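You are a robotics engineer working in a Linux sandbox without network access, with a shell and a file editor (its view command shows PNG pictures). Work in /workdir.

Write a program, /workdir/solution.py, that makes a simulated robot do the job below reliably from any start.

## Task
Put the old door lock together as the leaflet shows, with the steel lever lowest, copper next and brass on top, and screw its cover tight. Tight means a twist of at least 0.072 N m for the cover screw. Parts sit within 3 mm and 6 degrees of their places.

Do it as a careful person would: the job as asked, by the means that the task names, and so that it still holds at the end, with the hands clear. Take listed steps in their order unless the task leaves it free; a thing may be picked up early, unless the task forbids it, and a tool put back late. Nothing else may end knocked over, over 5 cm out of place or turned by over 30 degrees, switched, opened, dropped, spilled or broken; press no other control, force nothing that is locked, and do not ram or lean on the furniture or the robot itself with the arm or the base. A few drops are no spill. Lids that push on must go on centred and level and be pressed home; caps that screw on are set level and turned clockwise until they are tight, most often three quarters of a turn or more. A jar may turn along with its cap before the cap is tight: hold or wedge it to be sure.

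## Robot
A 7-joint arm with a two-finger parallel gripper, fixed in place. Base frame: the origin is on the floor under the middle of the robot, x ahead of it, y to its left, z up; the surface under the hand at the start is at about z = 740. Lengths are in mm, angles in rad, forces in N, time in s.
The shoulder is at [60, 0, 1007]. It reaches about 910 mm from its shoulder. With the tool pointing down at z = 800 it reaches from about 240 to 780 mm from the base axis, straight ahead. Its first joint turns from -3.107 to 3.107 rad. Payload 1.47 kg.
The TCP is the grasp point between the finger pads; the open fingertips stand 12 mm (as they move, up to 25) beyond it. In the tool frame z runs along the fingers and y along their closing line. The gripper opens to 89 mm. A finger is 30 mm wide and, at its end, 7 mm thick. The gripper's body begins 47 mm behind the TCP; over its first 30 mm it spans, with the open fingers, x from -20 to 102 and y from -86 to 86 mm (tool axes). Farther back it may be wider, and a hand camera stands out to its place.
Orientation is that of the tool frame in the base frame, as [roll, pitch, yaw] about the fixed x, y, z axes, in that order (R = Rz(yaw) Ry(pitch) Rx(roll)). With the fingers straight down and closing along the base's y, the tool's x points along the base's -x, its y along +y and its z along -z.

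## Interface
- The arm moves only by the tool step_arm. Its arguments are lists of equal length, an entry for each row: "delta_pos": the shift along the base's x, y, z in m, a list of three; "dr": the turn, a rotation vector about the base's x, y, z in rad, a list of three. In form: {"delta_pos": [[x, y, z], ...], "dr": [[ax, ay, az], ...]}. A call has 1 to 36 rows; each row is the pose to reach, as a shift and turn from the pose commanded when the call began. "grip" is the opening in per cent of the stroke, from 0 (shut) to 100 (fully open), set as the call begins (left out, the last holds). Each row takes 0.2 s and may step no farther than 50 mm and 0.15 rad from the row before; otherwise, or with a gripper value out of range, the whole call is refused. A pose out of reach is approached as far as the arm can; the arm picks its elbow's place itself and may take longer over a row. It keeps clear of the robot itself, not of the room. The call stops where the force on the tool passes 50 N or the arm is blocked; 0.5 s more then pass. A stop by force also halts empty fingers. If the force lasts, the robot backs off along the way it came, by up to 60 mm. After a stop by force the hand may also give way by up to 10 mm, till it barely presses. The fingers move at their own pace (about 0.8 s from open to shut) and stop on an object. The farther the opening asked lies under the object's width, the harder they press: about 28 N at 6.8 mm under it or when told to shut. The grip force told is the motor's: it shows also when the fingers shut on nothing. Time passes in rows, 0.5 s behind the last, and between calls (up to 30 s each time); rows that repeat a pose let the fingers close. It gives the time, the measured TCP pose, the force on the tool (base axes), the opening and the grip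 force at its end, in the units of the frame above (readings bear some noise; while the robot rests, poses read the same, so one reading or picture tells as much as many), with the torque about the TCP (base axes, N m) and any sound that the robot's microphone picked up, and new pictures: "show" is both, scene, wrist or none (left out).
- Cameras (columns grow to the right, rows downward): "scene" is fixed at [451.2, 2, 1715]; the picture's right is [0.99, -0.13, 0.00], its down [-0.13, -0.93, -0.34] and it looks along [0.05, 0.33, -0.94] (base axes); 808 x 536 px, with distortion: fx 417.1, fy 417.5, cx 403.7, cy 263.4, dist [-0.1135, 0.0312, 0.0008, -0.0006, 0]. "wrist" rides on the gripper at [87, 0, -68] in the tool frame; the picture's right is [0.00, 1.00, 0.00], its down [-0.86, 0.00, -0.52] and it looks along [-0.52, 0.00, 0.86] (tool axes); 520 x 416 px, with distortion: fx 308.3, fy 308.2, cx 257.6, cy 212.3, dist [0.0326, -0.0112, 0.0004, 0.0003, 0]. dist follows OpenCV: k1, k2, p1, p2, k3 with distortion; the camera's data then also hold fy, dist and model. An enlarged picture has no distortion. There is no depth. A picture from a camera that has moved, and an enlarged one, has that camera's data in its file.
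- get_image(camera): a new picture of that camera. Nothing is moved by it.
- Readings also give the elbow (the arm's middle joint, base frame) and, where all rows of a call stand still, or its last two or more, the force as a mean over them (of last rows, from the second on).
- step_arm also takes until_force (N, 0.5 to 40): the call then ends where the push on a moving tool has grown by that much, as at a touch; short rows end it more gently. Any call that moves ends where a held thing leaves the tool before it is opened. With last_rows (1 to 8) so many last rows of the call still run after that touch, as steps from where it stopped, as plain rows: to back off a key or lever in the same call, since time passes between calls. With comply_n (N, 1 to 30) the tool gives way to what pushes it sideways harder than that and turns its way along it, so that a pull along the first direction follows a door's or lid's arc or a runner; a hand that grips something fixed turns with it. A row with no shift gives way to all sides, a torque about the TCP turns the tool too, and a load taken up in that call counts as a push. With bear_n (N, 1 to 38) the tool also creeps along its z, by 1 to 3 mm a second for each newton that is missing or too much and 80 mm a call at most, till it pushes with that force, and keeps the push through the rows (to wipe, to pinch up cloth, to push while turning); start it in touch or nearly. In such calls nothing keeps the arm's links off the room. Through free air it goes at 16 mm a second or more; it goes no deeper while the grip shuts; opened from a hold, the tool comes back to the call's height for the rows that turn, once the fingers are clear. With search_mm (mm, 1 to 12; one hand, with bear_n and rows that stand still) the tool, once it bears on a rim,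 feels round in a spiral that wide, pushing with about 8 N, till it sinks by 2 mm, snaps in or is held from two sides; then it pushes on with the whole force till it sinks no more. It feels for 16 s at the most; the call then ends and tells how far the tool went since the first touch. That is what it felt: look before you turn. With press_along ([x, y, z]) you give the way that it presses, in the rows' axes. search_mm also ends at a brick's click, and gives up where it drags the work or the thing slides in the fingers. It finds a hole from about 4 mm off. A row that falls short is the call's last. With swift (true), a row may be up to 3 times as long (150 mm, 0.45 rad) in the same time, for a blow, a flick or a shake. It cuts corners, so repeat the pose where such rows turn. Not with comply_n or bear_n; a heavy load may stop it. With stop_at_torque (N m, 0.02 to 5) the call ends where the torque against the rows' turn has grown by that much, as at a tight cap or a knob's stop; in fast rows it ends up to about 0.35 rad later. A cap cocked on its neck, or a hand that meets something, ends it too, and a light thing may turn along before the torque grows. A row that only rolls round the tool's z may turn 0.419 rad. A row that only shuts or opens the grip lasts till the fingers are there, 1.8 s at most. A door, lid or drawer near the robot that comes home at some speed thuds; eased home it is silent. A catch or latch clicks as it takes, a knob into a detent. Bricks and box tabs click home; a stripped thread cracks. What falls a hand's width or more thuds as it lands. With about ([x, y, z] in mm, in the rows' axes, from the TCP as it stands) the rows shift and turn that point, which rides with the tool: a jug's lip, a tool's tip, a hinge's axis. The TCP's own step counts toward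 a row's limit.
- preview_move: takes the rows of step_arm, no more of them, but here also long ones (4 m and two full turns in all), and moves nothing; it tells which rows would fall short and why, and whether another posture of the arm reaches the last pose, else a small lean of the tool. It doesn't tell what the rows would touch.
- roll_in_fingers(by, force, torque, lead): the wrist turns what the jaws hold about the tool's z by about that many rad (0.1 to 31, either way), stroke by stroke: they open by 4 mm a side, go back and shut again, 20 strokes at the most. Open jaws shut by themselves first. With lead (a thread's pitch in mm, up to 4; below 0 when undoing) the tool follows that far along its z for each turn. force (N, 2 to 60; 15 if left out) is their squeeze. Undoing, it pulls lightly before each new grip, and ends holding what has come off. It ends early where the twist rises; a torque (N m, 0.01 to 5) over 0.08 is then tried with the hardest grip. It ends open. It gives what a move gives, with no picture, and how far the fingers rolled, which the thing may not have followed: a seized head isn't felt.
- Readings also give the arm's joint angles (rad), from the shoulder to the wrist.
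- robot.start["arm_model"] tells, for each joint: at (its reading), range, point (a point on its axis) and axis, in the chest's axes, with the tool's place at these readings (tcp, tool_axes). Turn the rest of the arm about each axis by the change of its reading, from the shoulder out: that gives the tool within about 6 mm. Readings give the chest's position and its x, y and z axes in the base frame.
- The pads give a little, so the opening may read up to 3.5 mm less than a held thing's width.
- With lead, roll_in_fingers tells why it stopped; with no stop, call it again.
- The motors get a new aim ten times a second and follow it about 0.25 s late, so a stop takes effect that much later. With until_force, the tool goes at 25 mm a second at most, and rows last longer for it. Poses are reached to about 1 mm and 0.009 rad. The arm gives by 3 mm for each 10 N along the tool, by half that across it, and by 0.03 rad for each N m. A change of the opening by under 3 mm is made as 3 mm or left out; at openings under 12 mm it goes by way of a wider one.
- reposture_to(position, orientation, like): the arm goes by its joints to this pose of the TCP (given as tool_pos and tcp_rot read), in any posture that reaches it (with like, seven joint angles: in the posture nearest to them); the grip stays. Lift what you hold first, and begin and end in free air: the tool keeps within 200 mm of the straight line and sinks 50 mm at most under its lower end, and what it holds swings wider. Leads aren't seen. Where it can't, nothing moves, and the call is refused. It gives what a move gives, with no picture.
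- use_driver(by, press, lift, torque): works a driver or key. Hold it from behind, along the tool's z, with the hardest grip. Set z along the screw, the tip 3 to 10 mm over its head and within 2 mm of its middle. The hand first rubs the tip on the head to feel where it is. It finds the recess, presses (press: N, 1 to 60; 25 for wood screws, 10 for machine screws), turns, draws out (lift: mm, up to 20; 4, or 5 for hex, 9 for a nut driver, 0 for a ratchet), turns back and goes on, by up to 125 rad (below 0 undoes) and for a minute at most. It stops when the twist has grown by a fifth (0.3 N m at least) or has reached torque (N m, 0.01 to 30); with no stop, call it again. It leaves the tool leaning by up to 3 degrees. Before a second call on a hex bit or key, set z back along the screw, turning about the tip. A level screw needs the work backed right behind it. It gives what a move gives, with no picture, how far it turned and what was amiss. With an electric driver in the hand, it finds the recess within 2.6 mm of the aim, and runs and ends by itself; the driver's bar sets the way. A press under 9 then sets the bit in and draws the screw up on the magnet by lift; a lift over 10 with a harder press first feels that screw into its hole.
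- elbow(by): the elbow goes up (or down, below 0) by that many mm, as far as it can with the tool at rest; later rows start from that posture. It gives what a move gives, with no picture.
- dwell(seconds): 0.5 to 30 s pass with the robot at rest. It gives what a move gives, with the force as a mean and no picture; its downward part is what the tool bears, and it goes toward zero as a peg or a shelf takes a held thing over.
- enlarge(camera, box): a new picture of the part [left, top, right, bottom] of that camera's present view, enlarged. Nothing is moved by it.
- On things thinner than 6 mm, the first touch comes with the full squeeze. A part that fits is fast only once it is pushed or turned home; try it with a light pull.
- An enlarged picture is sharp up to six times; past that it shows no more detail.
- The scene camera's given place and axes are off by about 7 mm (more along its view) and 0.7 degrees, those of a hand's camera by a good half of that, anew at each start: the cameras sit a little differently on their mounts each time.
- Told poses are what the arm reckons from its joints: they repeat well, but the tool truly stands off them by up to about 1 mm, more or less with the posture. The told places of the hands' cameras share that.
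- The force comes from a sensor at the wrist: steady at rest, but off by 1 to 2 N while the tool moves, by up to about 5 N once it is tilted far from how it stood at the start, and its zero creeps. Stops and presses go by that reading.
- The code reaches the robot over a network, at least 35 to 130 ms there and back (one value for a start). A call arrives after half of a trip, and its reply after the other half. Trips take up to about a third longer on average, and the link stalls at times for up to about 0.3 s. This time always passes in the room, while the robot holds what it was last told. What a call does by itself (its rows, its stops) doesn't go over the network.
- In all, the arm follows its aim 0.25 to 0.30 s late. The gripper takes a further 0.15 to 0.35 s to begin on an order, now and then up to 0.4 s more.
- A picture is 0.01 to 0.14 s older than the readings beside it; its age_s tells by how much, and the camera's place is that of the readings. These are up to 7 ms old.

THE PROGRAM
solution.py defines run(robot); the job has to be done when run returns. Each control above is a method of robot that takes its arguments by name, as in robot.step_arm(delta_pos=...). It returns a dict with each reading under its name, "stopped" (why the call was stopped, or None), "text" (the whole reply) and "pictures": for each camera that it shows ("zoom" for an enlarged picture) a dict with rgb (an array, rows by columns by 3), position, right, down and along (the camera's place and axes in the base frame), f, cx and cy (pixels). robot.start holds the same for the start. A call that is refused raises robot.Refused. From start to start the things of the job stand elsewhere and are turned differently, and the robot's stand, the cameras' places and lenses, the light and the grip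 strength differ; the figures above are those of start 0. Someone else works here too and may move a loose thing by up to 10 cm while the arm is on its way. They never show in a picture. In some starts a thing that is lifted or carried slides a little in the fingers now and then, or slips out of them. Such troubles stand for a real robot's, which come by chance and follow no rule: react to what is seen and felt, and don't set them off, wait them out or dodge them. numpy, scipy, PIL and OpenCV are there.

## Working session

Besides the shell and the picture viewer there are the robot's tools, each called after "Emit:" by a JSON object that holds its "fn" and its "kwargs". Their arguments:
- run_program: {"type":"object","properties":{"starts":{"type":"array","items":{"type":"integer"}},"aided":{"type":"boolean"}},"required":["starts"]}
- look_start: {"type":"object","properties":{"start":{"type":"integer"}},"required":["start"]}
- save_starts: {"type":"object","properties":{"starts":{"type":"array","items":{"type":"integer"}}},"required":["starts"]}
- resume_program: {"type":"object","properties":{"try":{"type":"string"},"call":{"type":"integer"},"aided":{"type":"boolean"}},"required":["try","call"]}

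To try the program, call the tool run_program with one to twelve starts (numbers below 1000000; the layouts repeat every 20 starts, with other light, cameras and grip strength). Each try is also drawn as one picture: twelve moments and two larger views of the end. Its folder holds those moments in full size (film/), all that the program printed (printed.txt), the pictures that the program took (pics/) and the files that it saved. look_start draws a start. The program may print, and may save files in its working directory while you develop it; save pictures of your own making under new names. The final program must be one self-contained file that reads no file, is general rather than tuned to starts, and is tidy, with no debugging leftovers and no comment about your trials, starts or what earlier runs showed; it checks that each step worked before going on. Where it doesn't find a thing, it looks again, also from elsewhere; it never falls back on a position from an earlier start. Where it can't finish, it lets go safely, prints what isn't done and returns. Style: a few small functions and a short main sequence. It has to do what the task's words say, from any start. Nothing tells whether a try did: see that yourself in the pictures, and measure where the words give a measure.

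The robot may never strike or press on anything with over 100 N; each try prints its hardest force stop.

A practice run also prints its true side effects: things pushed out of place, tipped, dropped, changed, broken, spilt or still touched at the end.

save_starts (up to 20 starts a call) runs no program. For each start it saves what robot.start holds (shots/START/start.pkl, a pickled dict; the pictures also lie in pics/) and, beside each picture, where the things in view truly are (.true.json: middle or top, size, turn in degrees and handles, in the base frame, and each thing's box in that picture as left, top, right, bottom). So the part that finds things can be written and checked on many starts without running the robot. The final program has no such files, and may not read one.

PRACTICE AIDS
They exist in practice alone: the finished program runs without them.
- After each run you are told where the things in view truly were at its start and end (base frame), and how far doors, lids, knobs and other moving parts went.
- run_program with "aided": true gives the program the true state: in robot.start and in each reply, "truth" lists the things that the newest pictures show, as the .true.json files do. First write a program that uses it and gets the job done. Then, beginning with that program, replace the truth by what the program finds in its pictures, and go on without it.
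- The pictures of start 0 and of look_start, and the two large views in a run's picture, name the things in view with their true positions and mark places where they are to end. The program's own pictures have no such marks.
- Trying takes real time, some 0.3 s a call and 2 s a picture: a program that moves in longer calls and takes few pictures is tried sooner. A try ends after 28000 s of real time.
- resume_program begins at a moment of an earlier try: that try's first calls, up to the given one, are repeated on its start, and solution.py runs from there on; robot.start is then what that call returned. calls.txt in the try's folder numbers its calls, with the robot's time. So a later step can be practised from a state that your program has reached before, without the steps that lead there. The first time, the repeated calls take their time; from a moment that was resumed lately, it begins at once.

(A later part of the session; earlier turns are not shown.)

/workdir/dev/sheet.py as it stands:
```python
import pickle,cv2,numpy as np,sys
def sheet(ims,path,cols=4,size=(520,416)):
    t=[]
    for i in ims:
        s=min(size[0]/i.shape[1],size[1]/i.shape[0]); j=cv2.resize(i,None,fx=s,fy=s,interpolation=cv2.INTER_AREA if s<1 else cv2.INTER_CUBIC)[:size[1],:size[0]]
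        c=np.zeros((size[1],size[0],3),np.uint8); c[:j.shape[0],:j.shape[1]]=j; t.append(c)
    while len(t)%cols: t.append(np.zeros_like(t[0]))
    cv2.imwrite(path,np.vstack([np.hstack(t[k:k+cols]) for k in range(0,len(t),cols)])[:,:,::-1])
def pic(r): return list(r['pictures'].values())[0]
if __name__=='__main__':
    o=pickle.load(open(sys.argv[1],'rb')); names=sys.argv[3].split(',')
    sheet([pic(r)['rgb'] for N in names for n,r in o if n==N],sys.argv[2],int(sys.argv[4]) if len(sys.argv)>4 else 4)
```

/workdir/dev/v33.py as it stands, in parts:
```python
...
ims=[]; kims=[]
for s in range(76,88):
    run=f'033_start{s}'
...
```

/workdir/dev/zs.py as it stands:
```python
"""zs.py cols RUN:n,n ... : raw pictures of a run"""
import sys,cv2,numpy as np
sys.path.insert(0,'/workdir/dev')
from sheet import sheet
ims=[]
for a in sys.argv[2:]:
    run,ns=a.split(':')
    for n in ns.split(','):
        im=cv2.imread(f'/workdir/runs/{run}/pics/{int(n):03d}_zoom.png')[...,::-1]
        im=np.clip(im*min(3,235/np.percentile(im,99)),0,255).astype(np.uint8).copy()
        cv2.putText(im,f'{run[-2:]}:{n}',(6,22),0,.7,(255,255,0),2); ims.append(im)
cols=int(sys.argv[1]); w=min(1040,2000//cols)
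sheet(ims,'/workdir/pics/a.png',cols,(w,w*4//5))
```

View /workdir/pics/a.png

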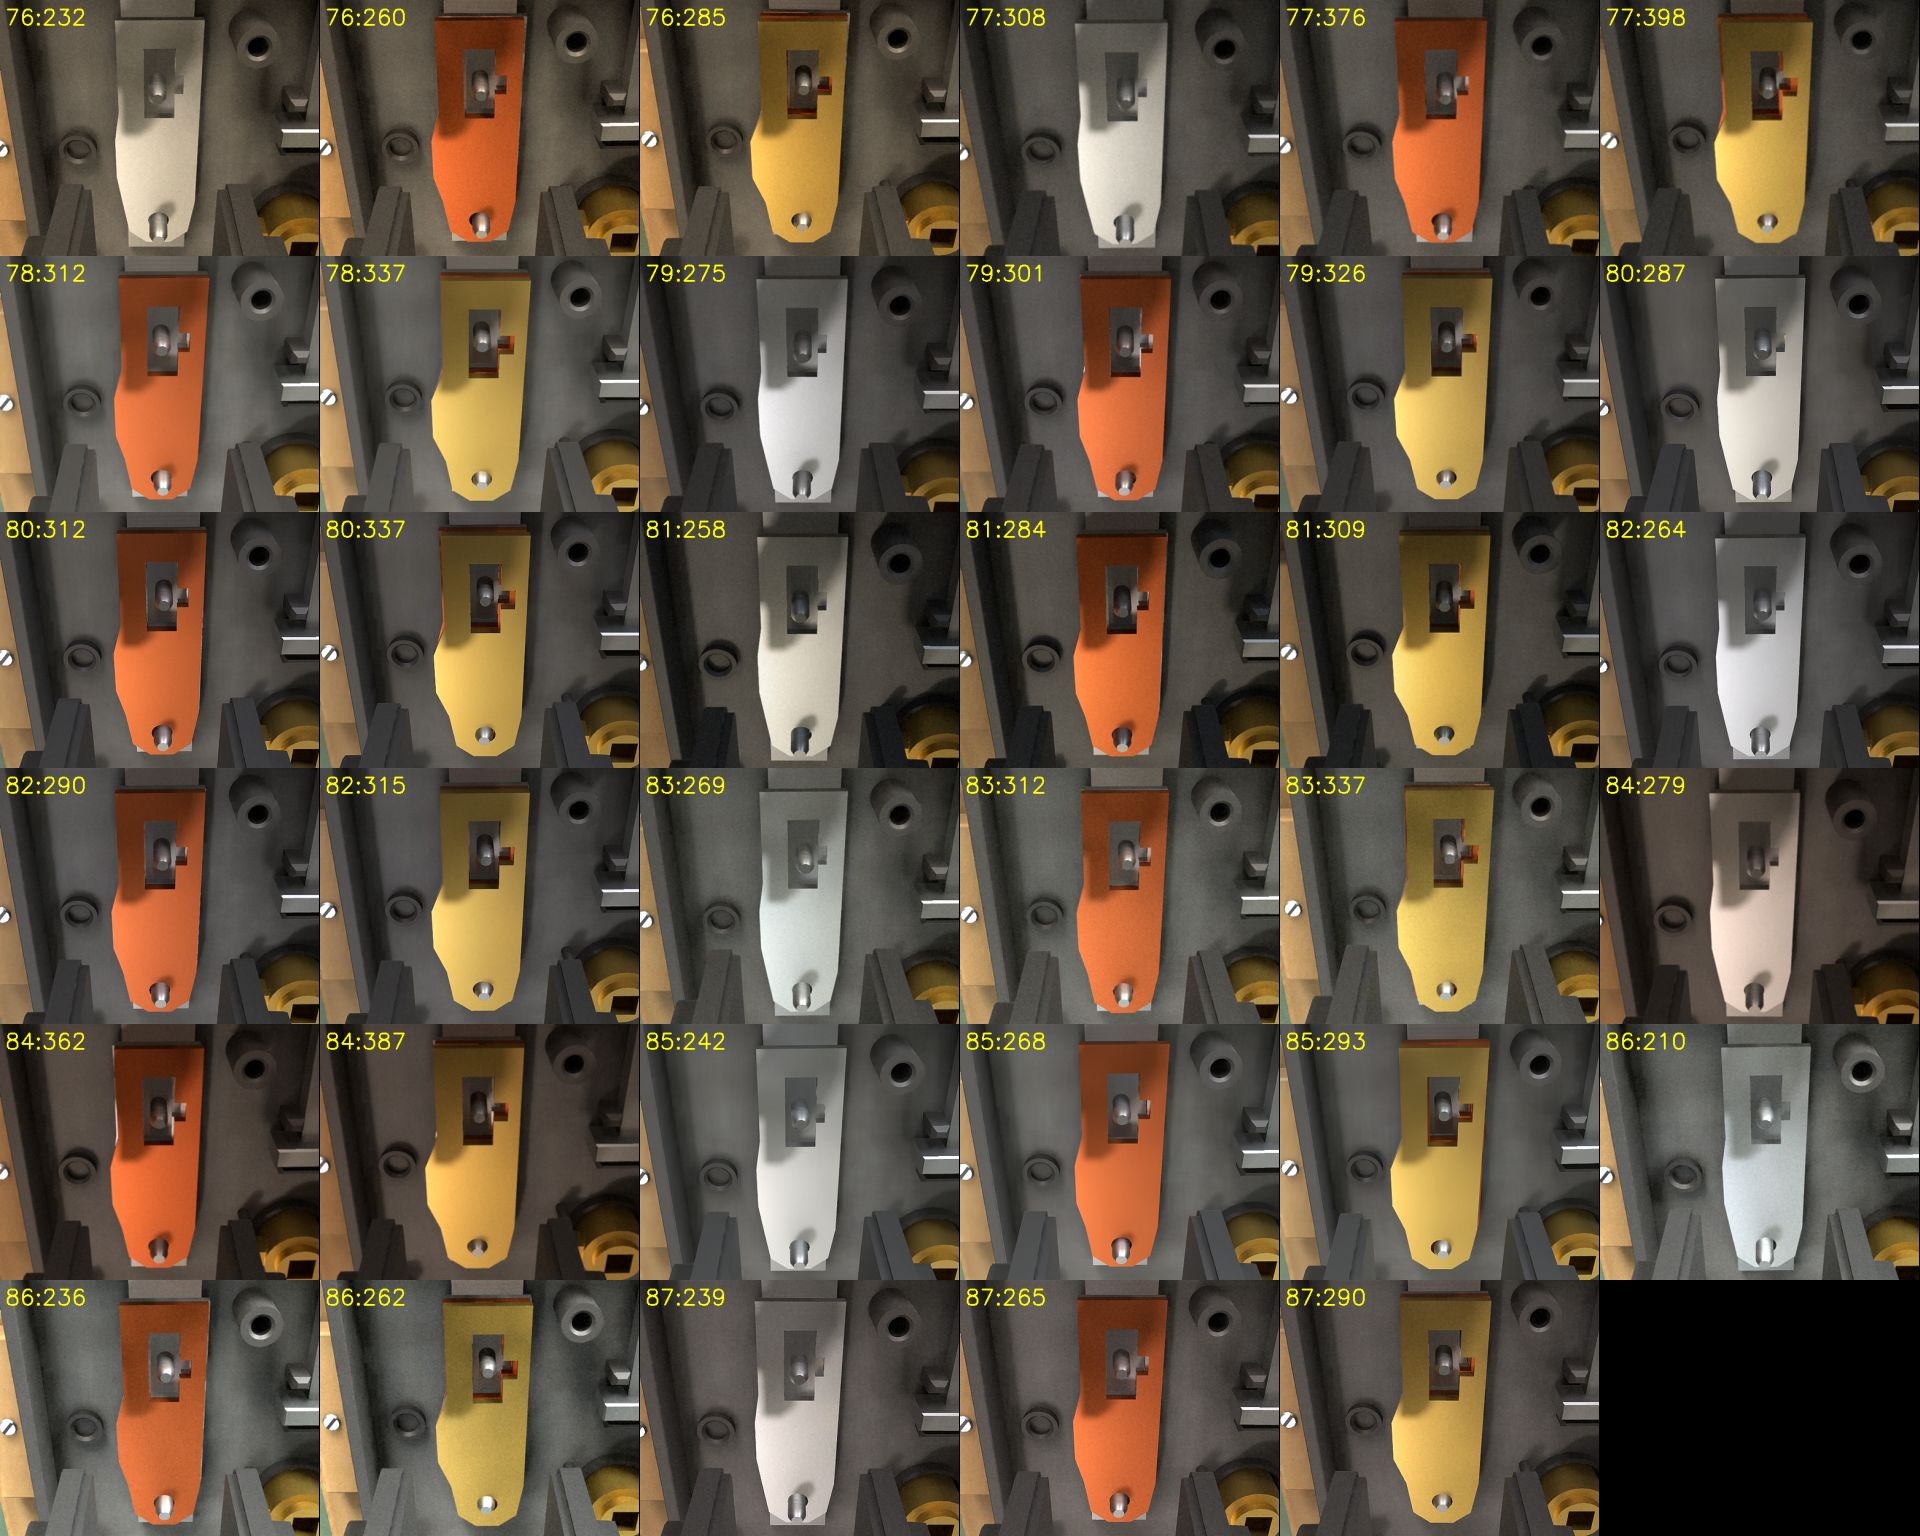

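View /workdir/pics/b.png

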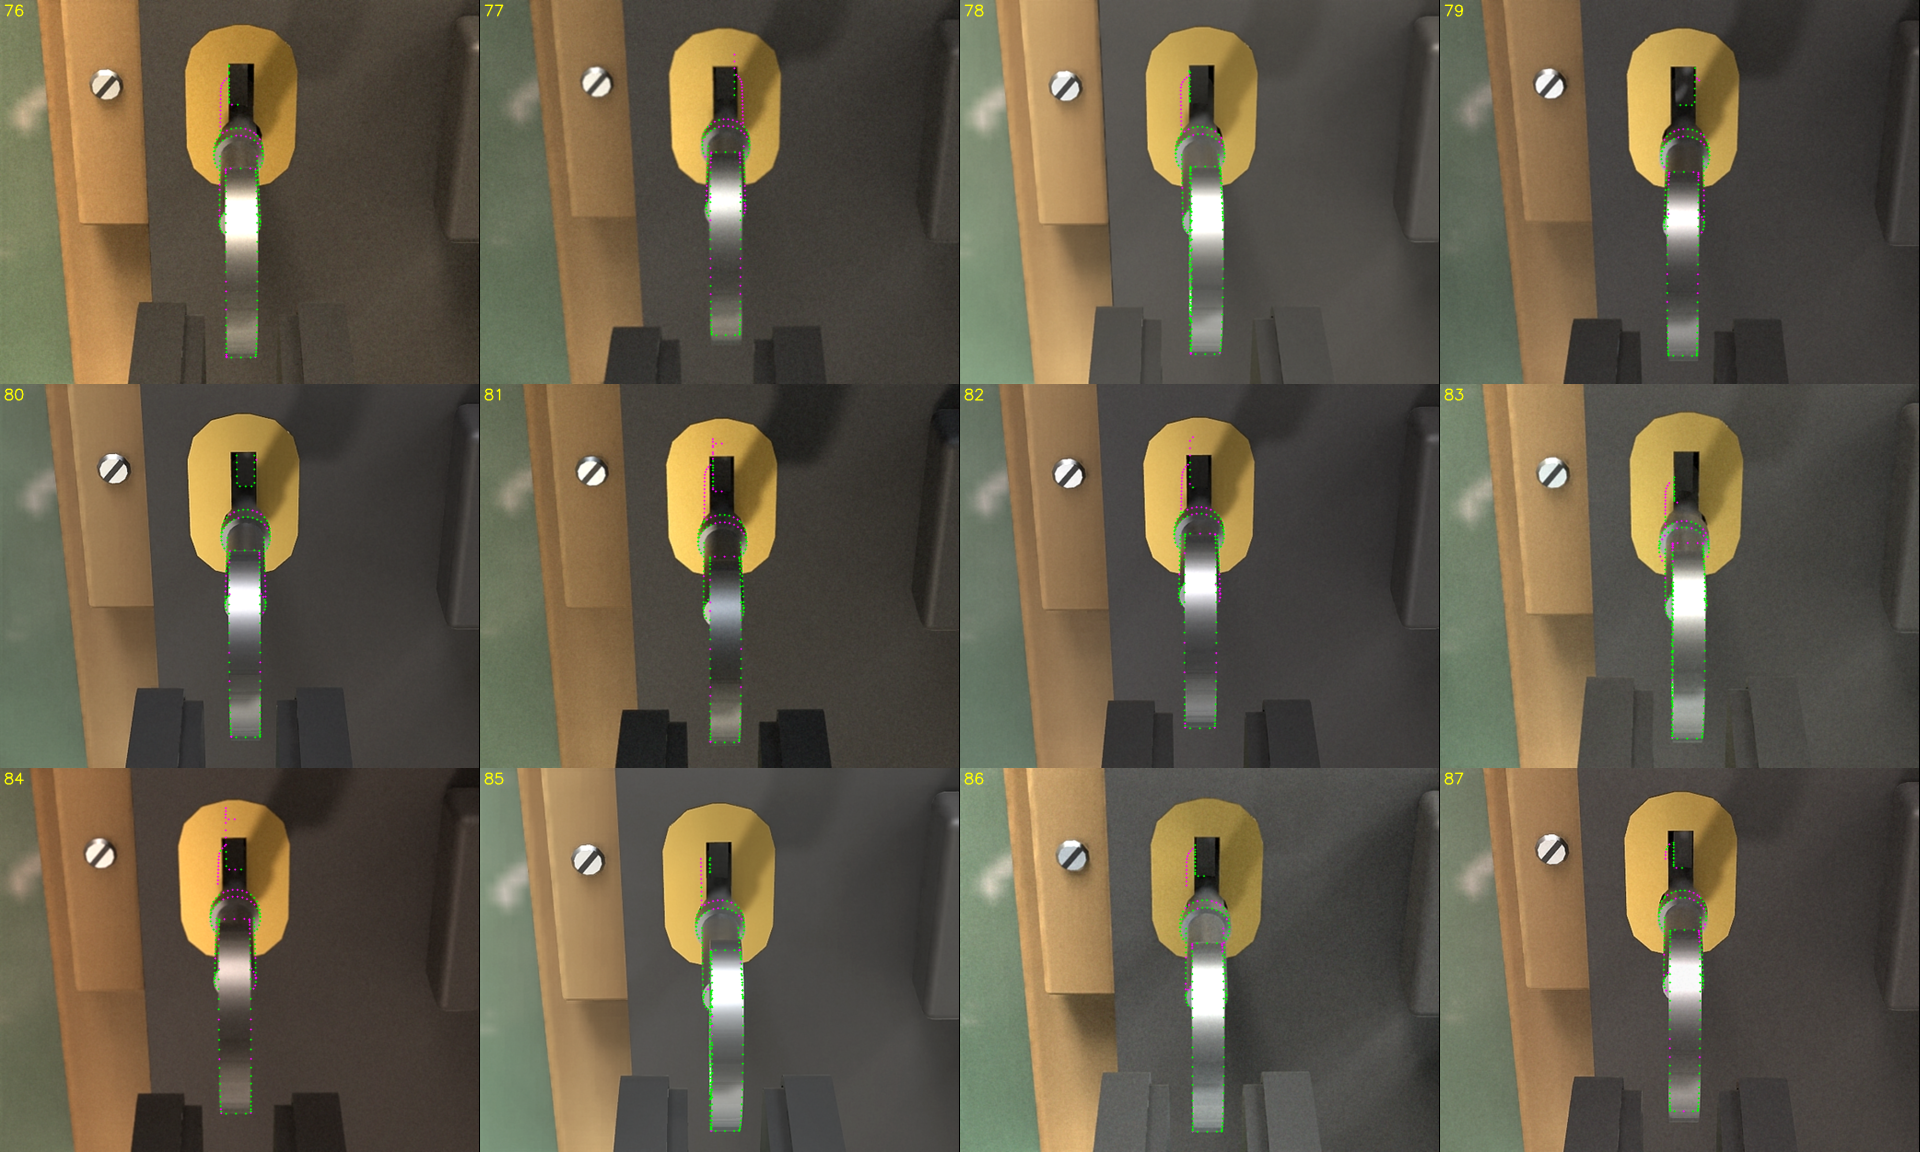

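```bash
cd /workdir/dev; cp ../solution.py ../old/solution_033.py; ls ../runs/033_start78/pics/*_zoom.png | xargs -n1 basename | cut -c1-3 | awk '$1>225 && $1<315' | tr '\n' ' '; N=$(ls ../runs/033_start78/pics/*_zoom.png | xargs -n1 basename | cut -c1-3 | awk '$1>225 && $1<302' | tail -12 | paste -sd,); python3 zs.py 4 033_start78:$N; grep -n "#" ../solution.py | cut -c1-150
```

```text
226 233 243 245 251 253 254 264 267 269 272 274 276 278 280 283 285 286 290 292 298 300 301 312 23:# ---------------------------------------------------------------- poses and solids
213:# ---------------------------------------------------------------- the lock
215:FLOOR = 21  # the case's frame has its origin on its floor, this far over the bench
285:# ---------------------------------------------------------------- seeing
426:    drift = 1e-3 + norm((pictures[-1].camera - pictures[0].camera)[:3, 3]) / 100  # of the camera, between the views
440:# ---------------------------------------------------------------- the hand
629:# ---------------------------------------------------------------- the things on the bench
631:PLAY = 9      # how much wider than a thing the fingers open where there is room
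632:DETOUR = 100  # the cost of first laying a thing elsewhere, against 1 for each degree that the hand leans
633:GRAB = 250    # the same by a hold in which it may turn
637:# A way to take a thing: a turn that leaves it as it is, the tool's pose in its frame, its width between the pads,
638:# the play on top of that, whether it can be worked with, and how far under that width the pads may shut.
645:    tips: tuple     # where on the thing the fingertips go
646:    heading: float  # the camera's side, in the thing's frame
664:    sink: float  # how far the fingers reach down past the middle
683:    base: 'Thing' = None     # what it goes into
684:    seat: tuple = None       # its place there
685:    hover: float = 20        # the height over its seat from which it is let down
686:    slack: float = 2.5       # the height over its seat at which it may be let go
689:    sides: list = (pose(),)  # how it can lie on a flat top, the best way first
690:    level: float = 0         # the height over the bench at which it is first looked for
692:    blurred: Shape = None    # how it looks in a coarse picture, if that differs
694:    home: np.ndarray = None  # where it was first taken
696:    failed: list = field(default_factory=list)  # the tool's poses that did not get hold of it
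827:# ---------------------------------------------------------------- finding and carrying them
829:SPOTS = (-210, 130), (-210, -70), (0, -140), (240, -90), (240, 130), (20, 90)  # looked at, about the case
830:OVERVIEW = 300  # the camera's height over them
831:COARSE = 65     # the least margin about a fallen thing in a picture; enlarged more, a thread hides its screw's edges
833:BENCH = range(-280, 281, 20), range(-140, 181, 20)  # where, about the case, things may be laid
835:          (20, 28, 0, 0), (20, -28, 0, 0))  # the levels and tilts at which a lost thing is looked for
1383:# ---------------------------------------------------------------- the job
1385:SEATED, PITCH = -12.3, 0.7  # the screw's tip under the cover once its head is down, and its thread
1386:TIGHT = 0.17                # N m; well over the 0.072 asked, for the wrist's sensor is noisy
```

View /workdir/pics/a.png

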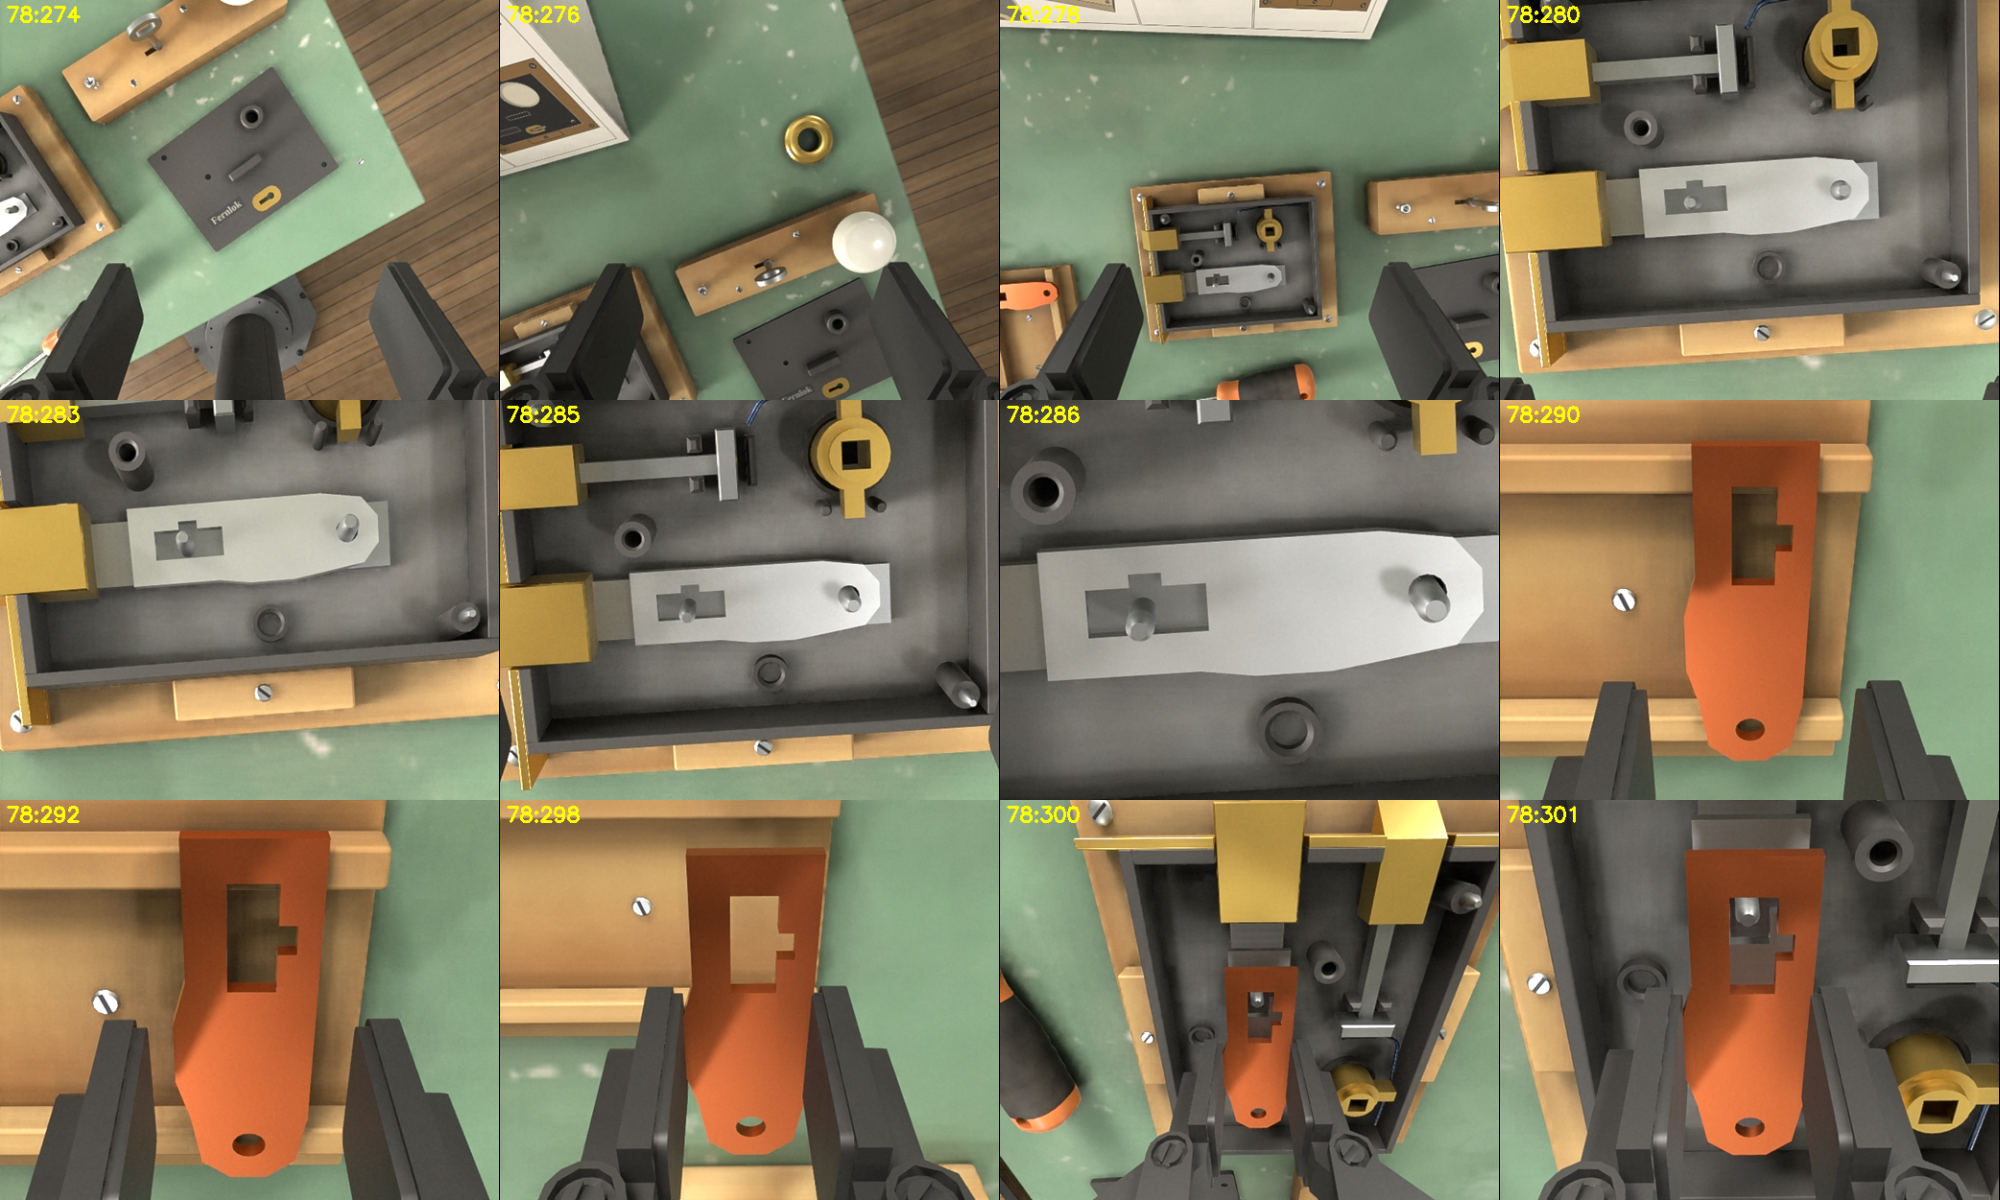

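Emit:
{"fn": "run_program", "kwargs": {"starts": [88,89,90,91,92,93,94,95]}}

```text
start 88: the program ran to its end; ended at 1164 s after 615 calls; force stops 0; side effects: none; picture: runs/034_start88/film.png
truly, at the start (base frame, mm): latch bolt middle [363.0, 683.0, 747.0], turned -13.0 degrees; dead bolt middle [284.0, 578.0, 748.0], turned -48.0 degrees; spindle hub middle [557.0, 452.0, 750.0], turned -31.0 degrees; steel lever middle [229.0, 476.0, 755.0], turned -48.0 degrees; copper lever middle [258.0, 520.0, 755.0], turned -45.0 degrees; brass lever middle [179.0, 441.0, 755.0], turned -45.0 degrees; lock cover middle [528.0, 150.0, 748.0], turned -52.0 degrees; knob rose middle [700.0, 274.0, 744.0], turned -32.0 degrees; door knob middle [668.0, 194.0, 781.0], turned -45.0 degrees; door key middle [612.0, 251.0, 777.0], turned -45.0 degrees; cover screw middle [566.0, 297.0, 766.0], turned -45.0 degrees; cross screwdriver middle [304.0, 317.0, 755.0], turned 118.0 degrees; acorn finial middle [21.0, 622.0, 778.0], turned -45.0 degrees; acorn finial middle [64.0, 665.0, 778.0], turned -45.0 degrees
truly, at the end (base frame, mm): latch bolt middle [417.0, 432.0, 768.0], turned -45.0 degrees; dead bolt middle [402.0, 382.0, 769.0], turned -45.0 degrees; lock cover middle [428.0, 378.0, 785.0], turned -45.0 degrees; knob rose middle [471.0, 377.0, 785.0], turned -1.0 degrees; door knob middle [472.0, 377.0, 801.0], turned -45.0 degrees; door key middle [400.0, 346.0, 794.0], turned -45.0 degrees; cover screw middle [409.0, 410.0, 774.0], turned 39.0 degrees; cross screwdriver middle [303.0, 317.0, 755.0], turned 118.0 degrees; leaflet middle [710.0, 550.0, 873.0], turned -54.0 degrees
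The lock is put together; its screw held 0.34 N m.

start 89: the program ran to its end; ended at 1430 s after 727 calls; force stops 0; side effects: none; picture: runs/034_start89/film.png
truly, at the start (base frame, mm): latch bolt middle [387.0, 653.0, 747.0], turned -53.0 degrees; dead bolt middle [275.0, 628.0, 748.0], turned -47.0 degrees; spindle hub middle [671.0, 331.0, 750.0], turned -60.0 degrees; steel lever middle [219.0, 481.0, 755.0], turned -45.0 degrees; copper lever middle [258.0, 520.0, 755.0], turned -45.0 degrees; brass lever middle [187.0, 435.0, 755.0], turned -48.0 degrees; lock cover middle [539.0, 135.0, 748.0], turned -65.0 degrees; knob rose middle [759.0, 316.0, 744.0], turned -71.0 degrees; door knob middle [668.0, 194.0, 781.0], turned -45.0 degrees; door key middle [612.0, 251.0, 777.0], turned -45.0 degrees; cover screw middle [566.0, 297.0, 766.0], turned -45.0 degrees; cross screwdriver middle [333.0, 290.0, 755.0], turned 130.0 degrees
truly, at the end (base frame, mm): latch bolt middle [417.0, 432.0, 768.0], turned -45.0 degrees; dead bolt middle [402.0, 382.0, 769.0], turned -45.0 degrees; lock cover middle [428.0, 378.0, 785.0], turned -45.0 degrees; knob rose middle [472.0, 377.0, 785.0], turned -57.0 degrees; door knob middle [472.0, 377.0, 801.0], turned -45.0 degrees; door key middle [401.0, 346.0, 794.0], turned -45.0 degrees; cover screw middle [409.0, 410.0, 774.0], turned 36.0 degrees; cross screwdriver middle [333.0, 289.0, 755.0], turned 131.0 degrees; leaflet middle [652.0, 575.0, 873.0], turned -45.0 degrees
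Mishap with the steel lever: it is not in the fingers
Mishap with the steel lever: it is not in the fingers
The lock is put together; its screw held 0.18 N m.

start 90: the program ran to its end; ended at 1141 s after 639 calls; force stops 0; side effects: none; picture: runs/034_start90/film.png
truly, at the start (base frame, mm): latch bolt middle [394.0, 559.0, 747.0], turned -37.0 degrees; dead bolt middle [269.0, 612.0, 748.0], turned -50.0 degrees; spindle hub middle [636.0, 335.0, 750.0], turned -23.0 degrees; steel lever middle [219.0, 481.0, 755.0], turned -45.0 degrees; copper lever middle [258.0, 520.0, 755.0], turned -45.0 degrees; brass lever middle [175.0, 451.0, 755.0], turned -48.0 degrees; lock cover middle [548.0, 143.0, 748.0], turned -60.0 degrees; knob rose middle [680.0, 291.0, 744.0], turned -22.0 degrees; door knob middle [668.0, 194.0, 781.0], turned -45.0 degrees; door key middle [612.0, 251.0, 777.0], turned -45.0 degrees; cover screw middle [566.0, 297.0, 766.0], turned -45.0 degrees; cross screwdriver middle [350.0, 266.0, 755.0], turned 123.0 degrees
truly, at the end (base frame, mm): latch bolt middle [417.0, 431.0, 768.0], turned -45.0 degrees; dead bolt middle [402.0, 382.0, 769.0], turned -45.0 degrees; lock cover middle [428.0, 377.0, 785.0], turned -45.0 degrees; knob rose middle [472.0, 376.0, 785.0], turned -2.0 degrees; door knob middle [472.0, 376.0, 801.0], turned -45.0 degrees; door key middle [400.0, 345.0, 794.0], turned -45.0 degrees; cover screw middle [409.0, 410.0, 774.0], turned 43.0 degrees; cross screwdriver middle [349.0, 265.0, 755.0], turned 124.0 degrees; leaflet middle [566.0, 638.0, 873.0], turned -36.0 degrees
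The lock is put together; its screw held 0.23 N m.

start 91: the program ran to its end; ended at 1054 s after 576 calls; force stops 0; side effects: none; picture: runs/034_start91/film.png
truly, at the start (base frame, mm): latch bolt middle [430.0, 572.0, 747.0], turned -36.0 degrees; dead bolt middle [308.0, 570.0, 748.0], turned -39.0 degrees; spindle hub middle [647.0, 306.0, 750.0], turned -52.0 degrees; steel lever middle [219.0, 481.0, 755.0], turned -45.0 degrees; copper lever middle [258.0, 520.0, 755.0], turned -45.0 degrees; brass lever middle [179.0, 441.0, 755.0], turned -45.0 degrees; lock cover middle [541.0, 153.0, 748.0], turned -45.0 degrees; knob rose middle [742.0, 300.0, 744.0], turned -43.0 degrees; door knob middle [668.0, 194.0, 781.0], turned -45.0 degrees; door key middle [612.0, 251.0, 777.0], turned -45.0 degrees; cover screw middle [566.0, 297.0, 766.0], turned -45.0 degrees; cross screwdriver middle [272.0, 285.0, 755.0], turned 134.0 degrees; acorn finial middle [64.0, 665.0, 778.0], turned -45.0 degrees; end post middle [113.0, 714.0, 820.0], turned -45.0 degrees; end post middle [159.0, 760.0, 820.0], turned -45.0 degrees
truly, at the end (base frame, mm): latch bolt middle [416.0, 432.0, 768.0], turned -45.0 degrees; dead bolt middle [402.0, 381.0, 769.0], turned -45.0 degrees; lock cover middle [428.0, 378.0, 785.0], turned -45.0 degrees; knob rose middle [472.0, 377.0, 785.0], turned -29.0 degrees; door knob middle [472.0, 378.0, 801.0], turned -45.0 degrees; door key middle [401.0, 346.0, 794.0], turned -45.0 degrees; cover screw middle [409.0, 410.0, 774.0], turned 46.0 degrees; leaflet middle [620.0, 598.0, 873.0], turned -49.0 degrees; cross screwdriver middle [273.0, 286.0, 755.0], turned 135.0 degrees
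The lock is put together; its screw held 0.19 N m.

start 92: the program ran to its end; ended at 1079 s after 592 calls; force stops 0; side effects: none; picture: runs/034_start92/film.png
truly, at the start (base frame, mm): latch bolt middle [419.0, 564.0, 747.0], turned -67.0 degrees; dead bolt middle [289.0, 588.0, 748.0], turned -49.0 degrees; spindle hub middle [679.0, 397.0, 750.0], turned -53.0 degrees; steel lever middle [220.0, 499.0, 753.0], turned -46.0 degrees; copper lever middle [258.0, 520.0, 755.0], turned -45.0 degrees; brass lever middle [179.0, 441.0, 755.0], turned -45.0 degrees; lock cover middle [495.0, 156.0, 748.0], turned -45.0 degrees; knob rose middle [753.0, 304.0, 744.0], turned -52.0 degrees; door knob middle [668.0, 194.0, 781.0], turned -45.0 degrees; door key middle [612.0, 251.0, 777.0], turned -45.0 degrees; cover screw middle [566.0, 297.0, 766.0], turned -45.0 degrees; cross screwdriver middle [300.0, 279.0, 755.0], turned 128.0 degrees
truly, at the end (base frame, mm): latch bolt middle [416.0, 432.0, 768.0], turned -44.0 degrees; dead bolt middle [402.0, 381.0, 769.0], turned -45.0 degrees; lock cover middle [428.0, 378.0, 785.0], turned -45.0 degrees; knob rose middle [472.0, 377.0, 785.0], turned -29.0 degrees; door knob middle [472.0, 377.0, 801.0], turned -46.0 degrees; door key middle [401.0, 346.0, 794.0], turned -45.0 degrees; cover screw middle [409.0, 410.0, 774.0], turned 52.0 degrees; cross screwdriver middle [300.0, 279.0, 755.0], turned 128.0 degrees; leaflet middle [561.0, 665.0, 873.0], turned -50.0 degrees
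The lock is put together; its screw held 0.20 N m.

start 93: the program ran to its end; ended at 1106 s after 592 calls; force stops 0; side effects: none; picture: runs/034_start93/film.png
truly, at the start (base frame, mm): latch bolt middle [416.0, 553.0, 747.0], turned -44.0 degrees; dead bolt middle [325.0, 542.0, 748.0], turned -55.0 degrees; spindle hub middle [590.0, 383.0, 750.0], turned -60.0 degrees; steel lever middle [214.0, 489.0, 755.0], turned -45.0 degrees; copper lever middle [268.0, 516.0, 755.0], turned -44.0 degrees; brass lever middle [179.0, 441.0, 755.0], turned -45.0 degrees; lock cover middle [496.0, 147.0, 748.0], turned -59.0 degrees; knob rose middle [751.0, 295.0, 744.0], turned -46.0 degrees; door knob middle [668.0, 194.0, 781.0], turned -45.0 degrees; door key middle [612.0, 251.0, 777.0], turned -45.0 degrees; cover screw middle [566.0, 297.0, 766.0], turned -45.0 degrees; cross screwdriver middle [312.0, 318.0, 755.0], turned 134.0 degrees
truly, at the end (base frame, mm): latch bolt middle [417.0, 432.0, 768.0], turned -45.0 degrees; dead bolt middle [403.0, 382.0, 769.0], turned -45.0 degrees; lock cover middle [428.0, 378.0, 785.0], turned -45.0 degrees; knob rose middle [471.0, 376.0, 785.0], turned -16.0 degrees; door knob middle [472.0, 377.0, 801.0], turned -46.0 degrees; door key middle [401.0, 346.0, 794.0], turned -45.0 degrees; cover screw middle [409.0, 410.0, 774.0], turned 45.0 degrees; cross screwdriver middle [295.0, 306.0, 755.0], turned 136.0 degrees; leaflet middle [592.0, 630.0, 873.0], turned -41.0 degrees
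The lock is put together; its screw held 0.22 N m.

start 94: the program ran to its end; ended at 1091 s after 584 calls; force stops 0; side effects: none; picture: runs/034_start94/film.png
truly, at the start (base frame, mm): latch bolt middle [306.0, 663.0, 747.0], turned -50.0 degrees; dead bolt middle [281.0, 620.0, 748.0], turned -49.0 degrees; spindle hub middle [662.0, 358.0, 750.0], turned -81.0 degrees; steel lever middle [219.0, 481.0, 755.0], turned -45.0 degrees; copper lever middle [258.0, 520.0, 755.0], turned -45.0 degrees; brass lever middle [179.0, 441.0, 755.0], turned -45.0 degrees; lock cover middle [515.0, 131.0, 748.0], turned -60.0 degrees; knob rose middle [717.0, 280.0, 744.0], turned -17.0 degrees; door knob middle [668.0, 194.0, 781.0], turned -45.0 degrees; door key middle [612.0, 251.0, 777.0], turned -45.0 degrees; cover screw middle [566.0, 297.0, 766.0], turned -45.0 degrees; cross screwdriver middle [312.0, 317.0, 755.0], turned 125.0 degrees; acorn finial middle [21.0, 622.0, 778.0], turned -45.0 degrees; acorn finial middle [64.0, 665.0, 778.0], turned -45.0 degrees; end post middle [113.0, 714.0, 820.0], turned -45.0 degrees; end post middle [159.0, 760.0, 820.0], turned -45.0 degrees
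truly, at the end (base frame, mm): latch bolt middle [417.0, 432.0, 768.0], turned -45.0 degrees; dead bolt middle [402.0, 382.0, 769.0], turned -45.0 degrees; lock cover middle [428.0, 379.0, 785.0], turned -45.0 degrees; knob rose middle [472.0, 378.0, 785.0], turned -91.0 degrees; door knob middle [472.0, 378.0, 801.0], turned -45.0 degrees; door key middle [401.0, 346.0, 794.0], turned -45.0 degrees; cover screw middle [409.0, 410.0, 774.0], turned 56.0 degrees; cross screwdriver middle [311.0, 316.0, 755.0], turned 125.0 degrees; leaflet middle [552.0, 661.0, 873.0], turned -52.0 degrees
The lock is put together; its screw held 0.18 N m.

start 95: the program ran to its end; ended at 1297 s after 644 calls; force stops 0; side effects: none; picture: runs/034_start95/film.png
truly, at the start (base frame, mm): latch bolt middle [366.0, 596.0, 747.0], turned -40.0 degrees; dead bolt middle [311.0, 583.0, 748.0], turned -48.0 degrees; spindle hub middle [684.0, 359.0, 750.0], turned -49.0 degrees; steel lever middle [219.0, 481.0, 755.0], turned -45.0 degrees; copper lever middle [258.0, 520.0, 755.0], turned -45.0 degrees; brass lever middle [179.0, 441.0, 755.0], turned -45.0 degrees; lock cover middle [497.0, 147.0, 748.0], turned -40.0 degrees; knob rose middle [716.0, 266.0, 744.0], turned -46.0 degrees; door knob middle [668.0, 194.0, 781.0], turned -45.0 degrees; door key middle [612.0, 251.0, 777.0], turned -45.0 degrees; cover screw middle [566.0, 297.0, 766.0], turned -45.0 degrees; cross screwdriver middle [306.0, 302.0, 755.0], turned 118.0 degrees
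truly, at the end (base frame, mm): latch bolt middle [417.0, 432.0, 768.0], turned -45.0 degrees; dead bolt middle [402.0, 382.0, 769.0], turned -45.0 degrees; lock cover middle [428.0, 378.0, 785.0], turned -45.0 degrees; knob rose middle [471.0, 377.0, 785.0], turned -8.0 degrees; door knob middle [471.0, 376.0, 801.0], turned -45.0 degrees; door key middle [401.0, 346.0, 794.0], turned -45.0 degrees; cover screw middle [409.0, 410.0, 774.0], turned 50.0 degrees; cross screwdriver middle [304.0, 301.0, 755.0], turned 118.0 degrees; leaflet middle [533.0, 677.0, 873.0], turned -36.0 degrees
Mishap with the dead bolt: it was no longer where it had been seen
The lock is put together; its screw held 0.20 N m.
```

```bash
cd /workdir/dev; sed -e 's/range(76,88)/range(88,96)/; s/033_start/034_start/' v33.py > v34.py; python3 v34.py; cmp ../solution.py ../runs/034_start95/solution.py && cmp ../solution.py ../runs/033_start76/solution.py && echo same file; grep -c "" ../runs/03[34]_start*/printed.txt | tr '\n' ' '; cat ../runs/03[34]_start*/printed.txt | grep Mishap | sed 's/.*: \(stopped in row [0-9]*: \)\?//' | cut -c1-40 | sort | uniq -c; cat ../runs/03[34]_start*/printed.txt | grep -c "left the tool\|not in the fingers"; grep -l "left the tool\|not in the fingers" ../runs/03[34]_start*/printed.txt
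```

```text
88 [249, 275, 300] [628, 629, 640]
   key 0.6 [-0.02  0.46  0.45] lean 0.5
89 [285, 310, 353] [742, 743, 755]
   key 0.53 [ 0.32 -0.2   0.48] lean 0.4
90 [244, 270, 295] [656, 657, 668]
   key 0.77 [-0.28 -0.02 -0.36] lean 0.3
91 [216, 242, 268] [589, 590, 601]
   key 0.55 [ 0.75  0.4  -0.47] lean 0.8
92 [228, 254, 280] [604, 605, 616]
   key 0.8 [-0.17  0.37 -0.09] lean 0.4
93 [214, 257, 283] [604, 605, 616]
   key 0.74 [ 0.46  0.8  -0.43] lean 0.9
94 [232, 257, 283] [594, 595, 607]
   key 0.76 [-0.43  0.47 -0.14] lean 0.6
95 [253, 278, 301] [655, 656, 667]
   key 0.64 [0.27 2.95 0.46] lean 3.0
same file
../runs/033_start76/printed.txt:1 ../runs/033_start77/printed.txt:3 ../runs/033_start78/printed.txt:3 ../runs/033_start79/printed.txt:1 ../runs/033_start80/printed.txt:3 ../runs/033_start81/printed.txt:1 ../runs/033_start82/printed.txt:2 ../runs/033_start83/printed.txt:4 ../runs/033_start84/printed.txt:4 ../runs/033_start85/printed.txt:1 ../runs/033_start86/printed.txt:1 ../runs/033_start87/printed.txt:1 ../runs/034_start88/printed.txt:1 ../runs/034_start89/printed.txt:3 ../runs/034_start90/printed.txt:1 ../runs/034_start91/printed.txt:1 ../runs/034_start92/printed.txt:1 ../runs/034_start93/printed.txt:1 ../runs/034_start94/printed.txt:1 ../runs/034_start95/printed.txt:2       6 it is not in the fingers
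      2 it was no longer where it had been seen
      1 the fingers did not shut on it
      7 the held thing left the tool; the comman
13
../runs/033_start77/printed.txt
../runs/033_start78/printed.txt
../runs/033_start80/printed.txt
../runs/033_start82/printed.txt
../runs/033_start83/printed.txt
../runs/033_start84/printed.txt
../runs/034_start89/printed.txt
```

View /workdir/pics/a.png

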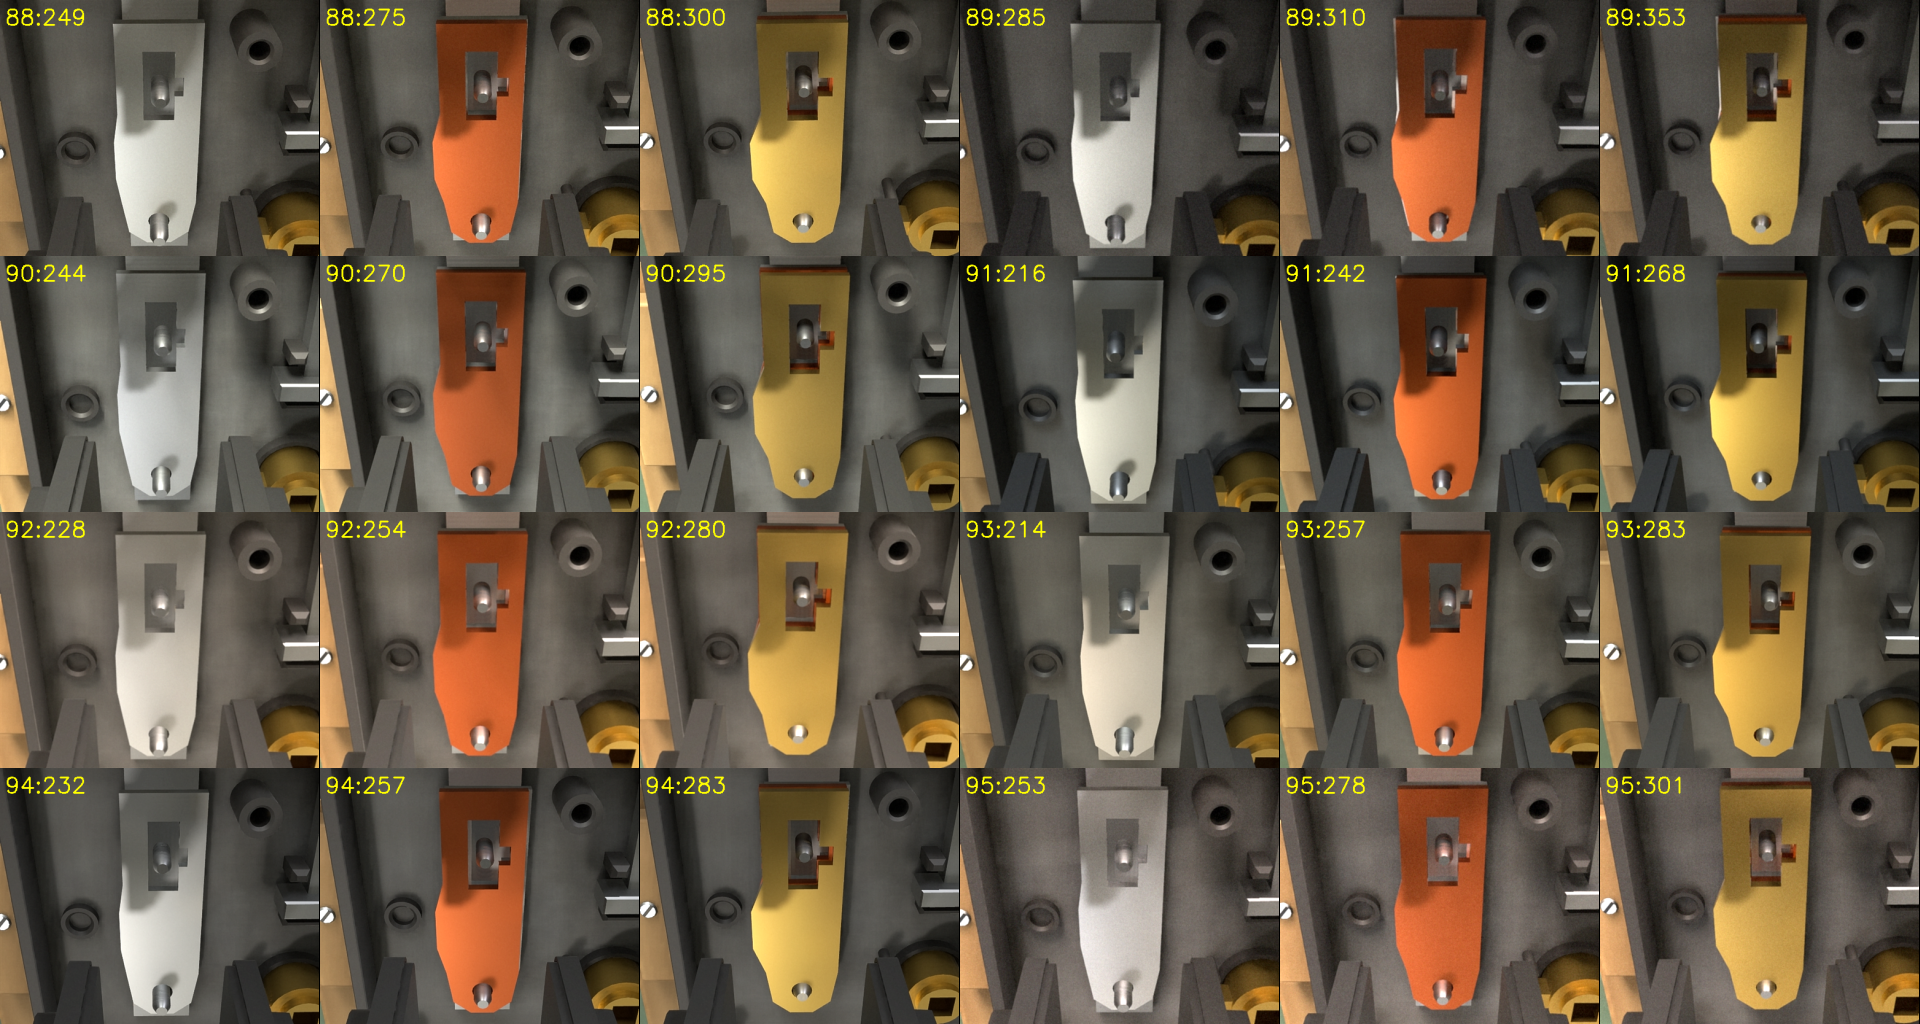

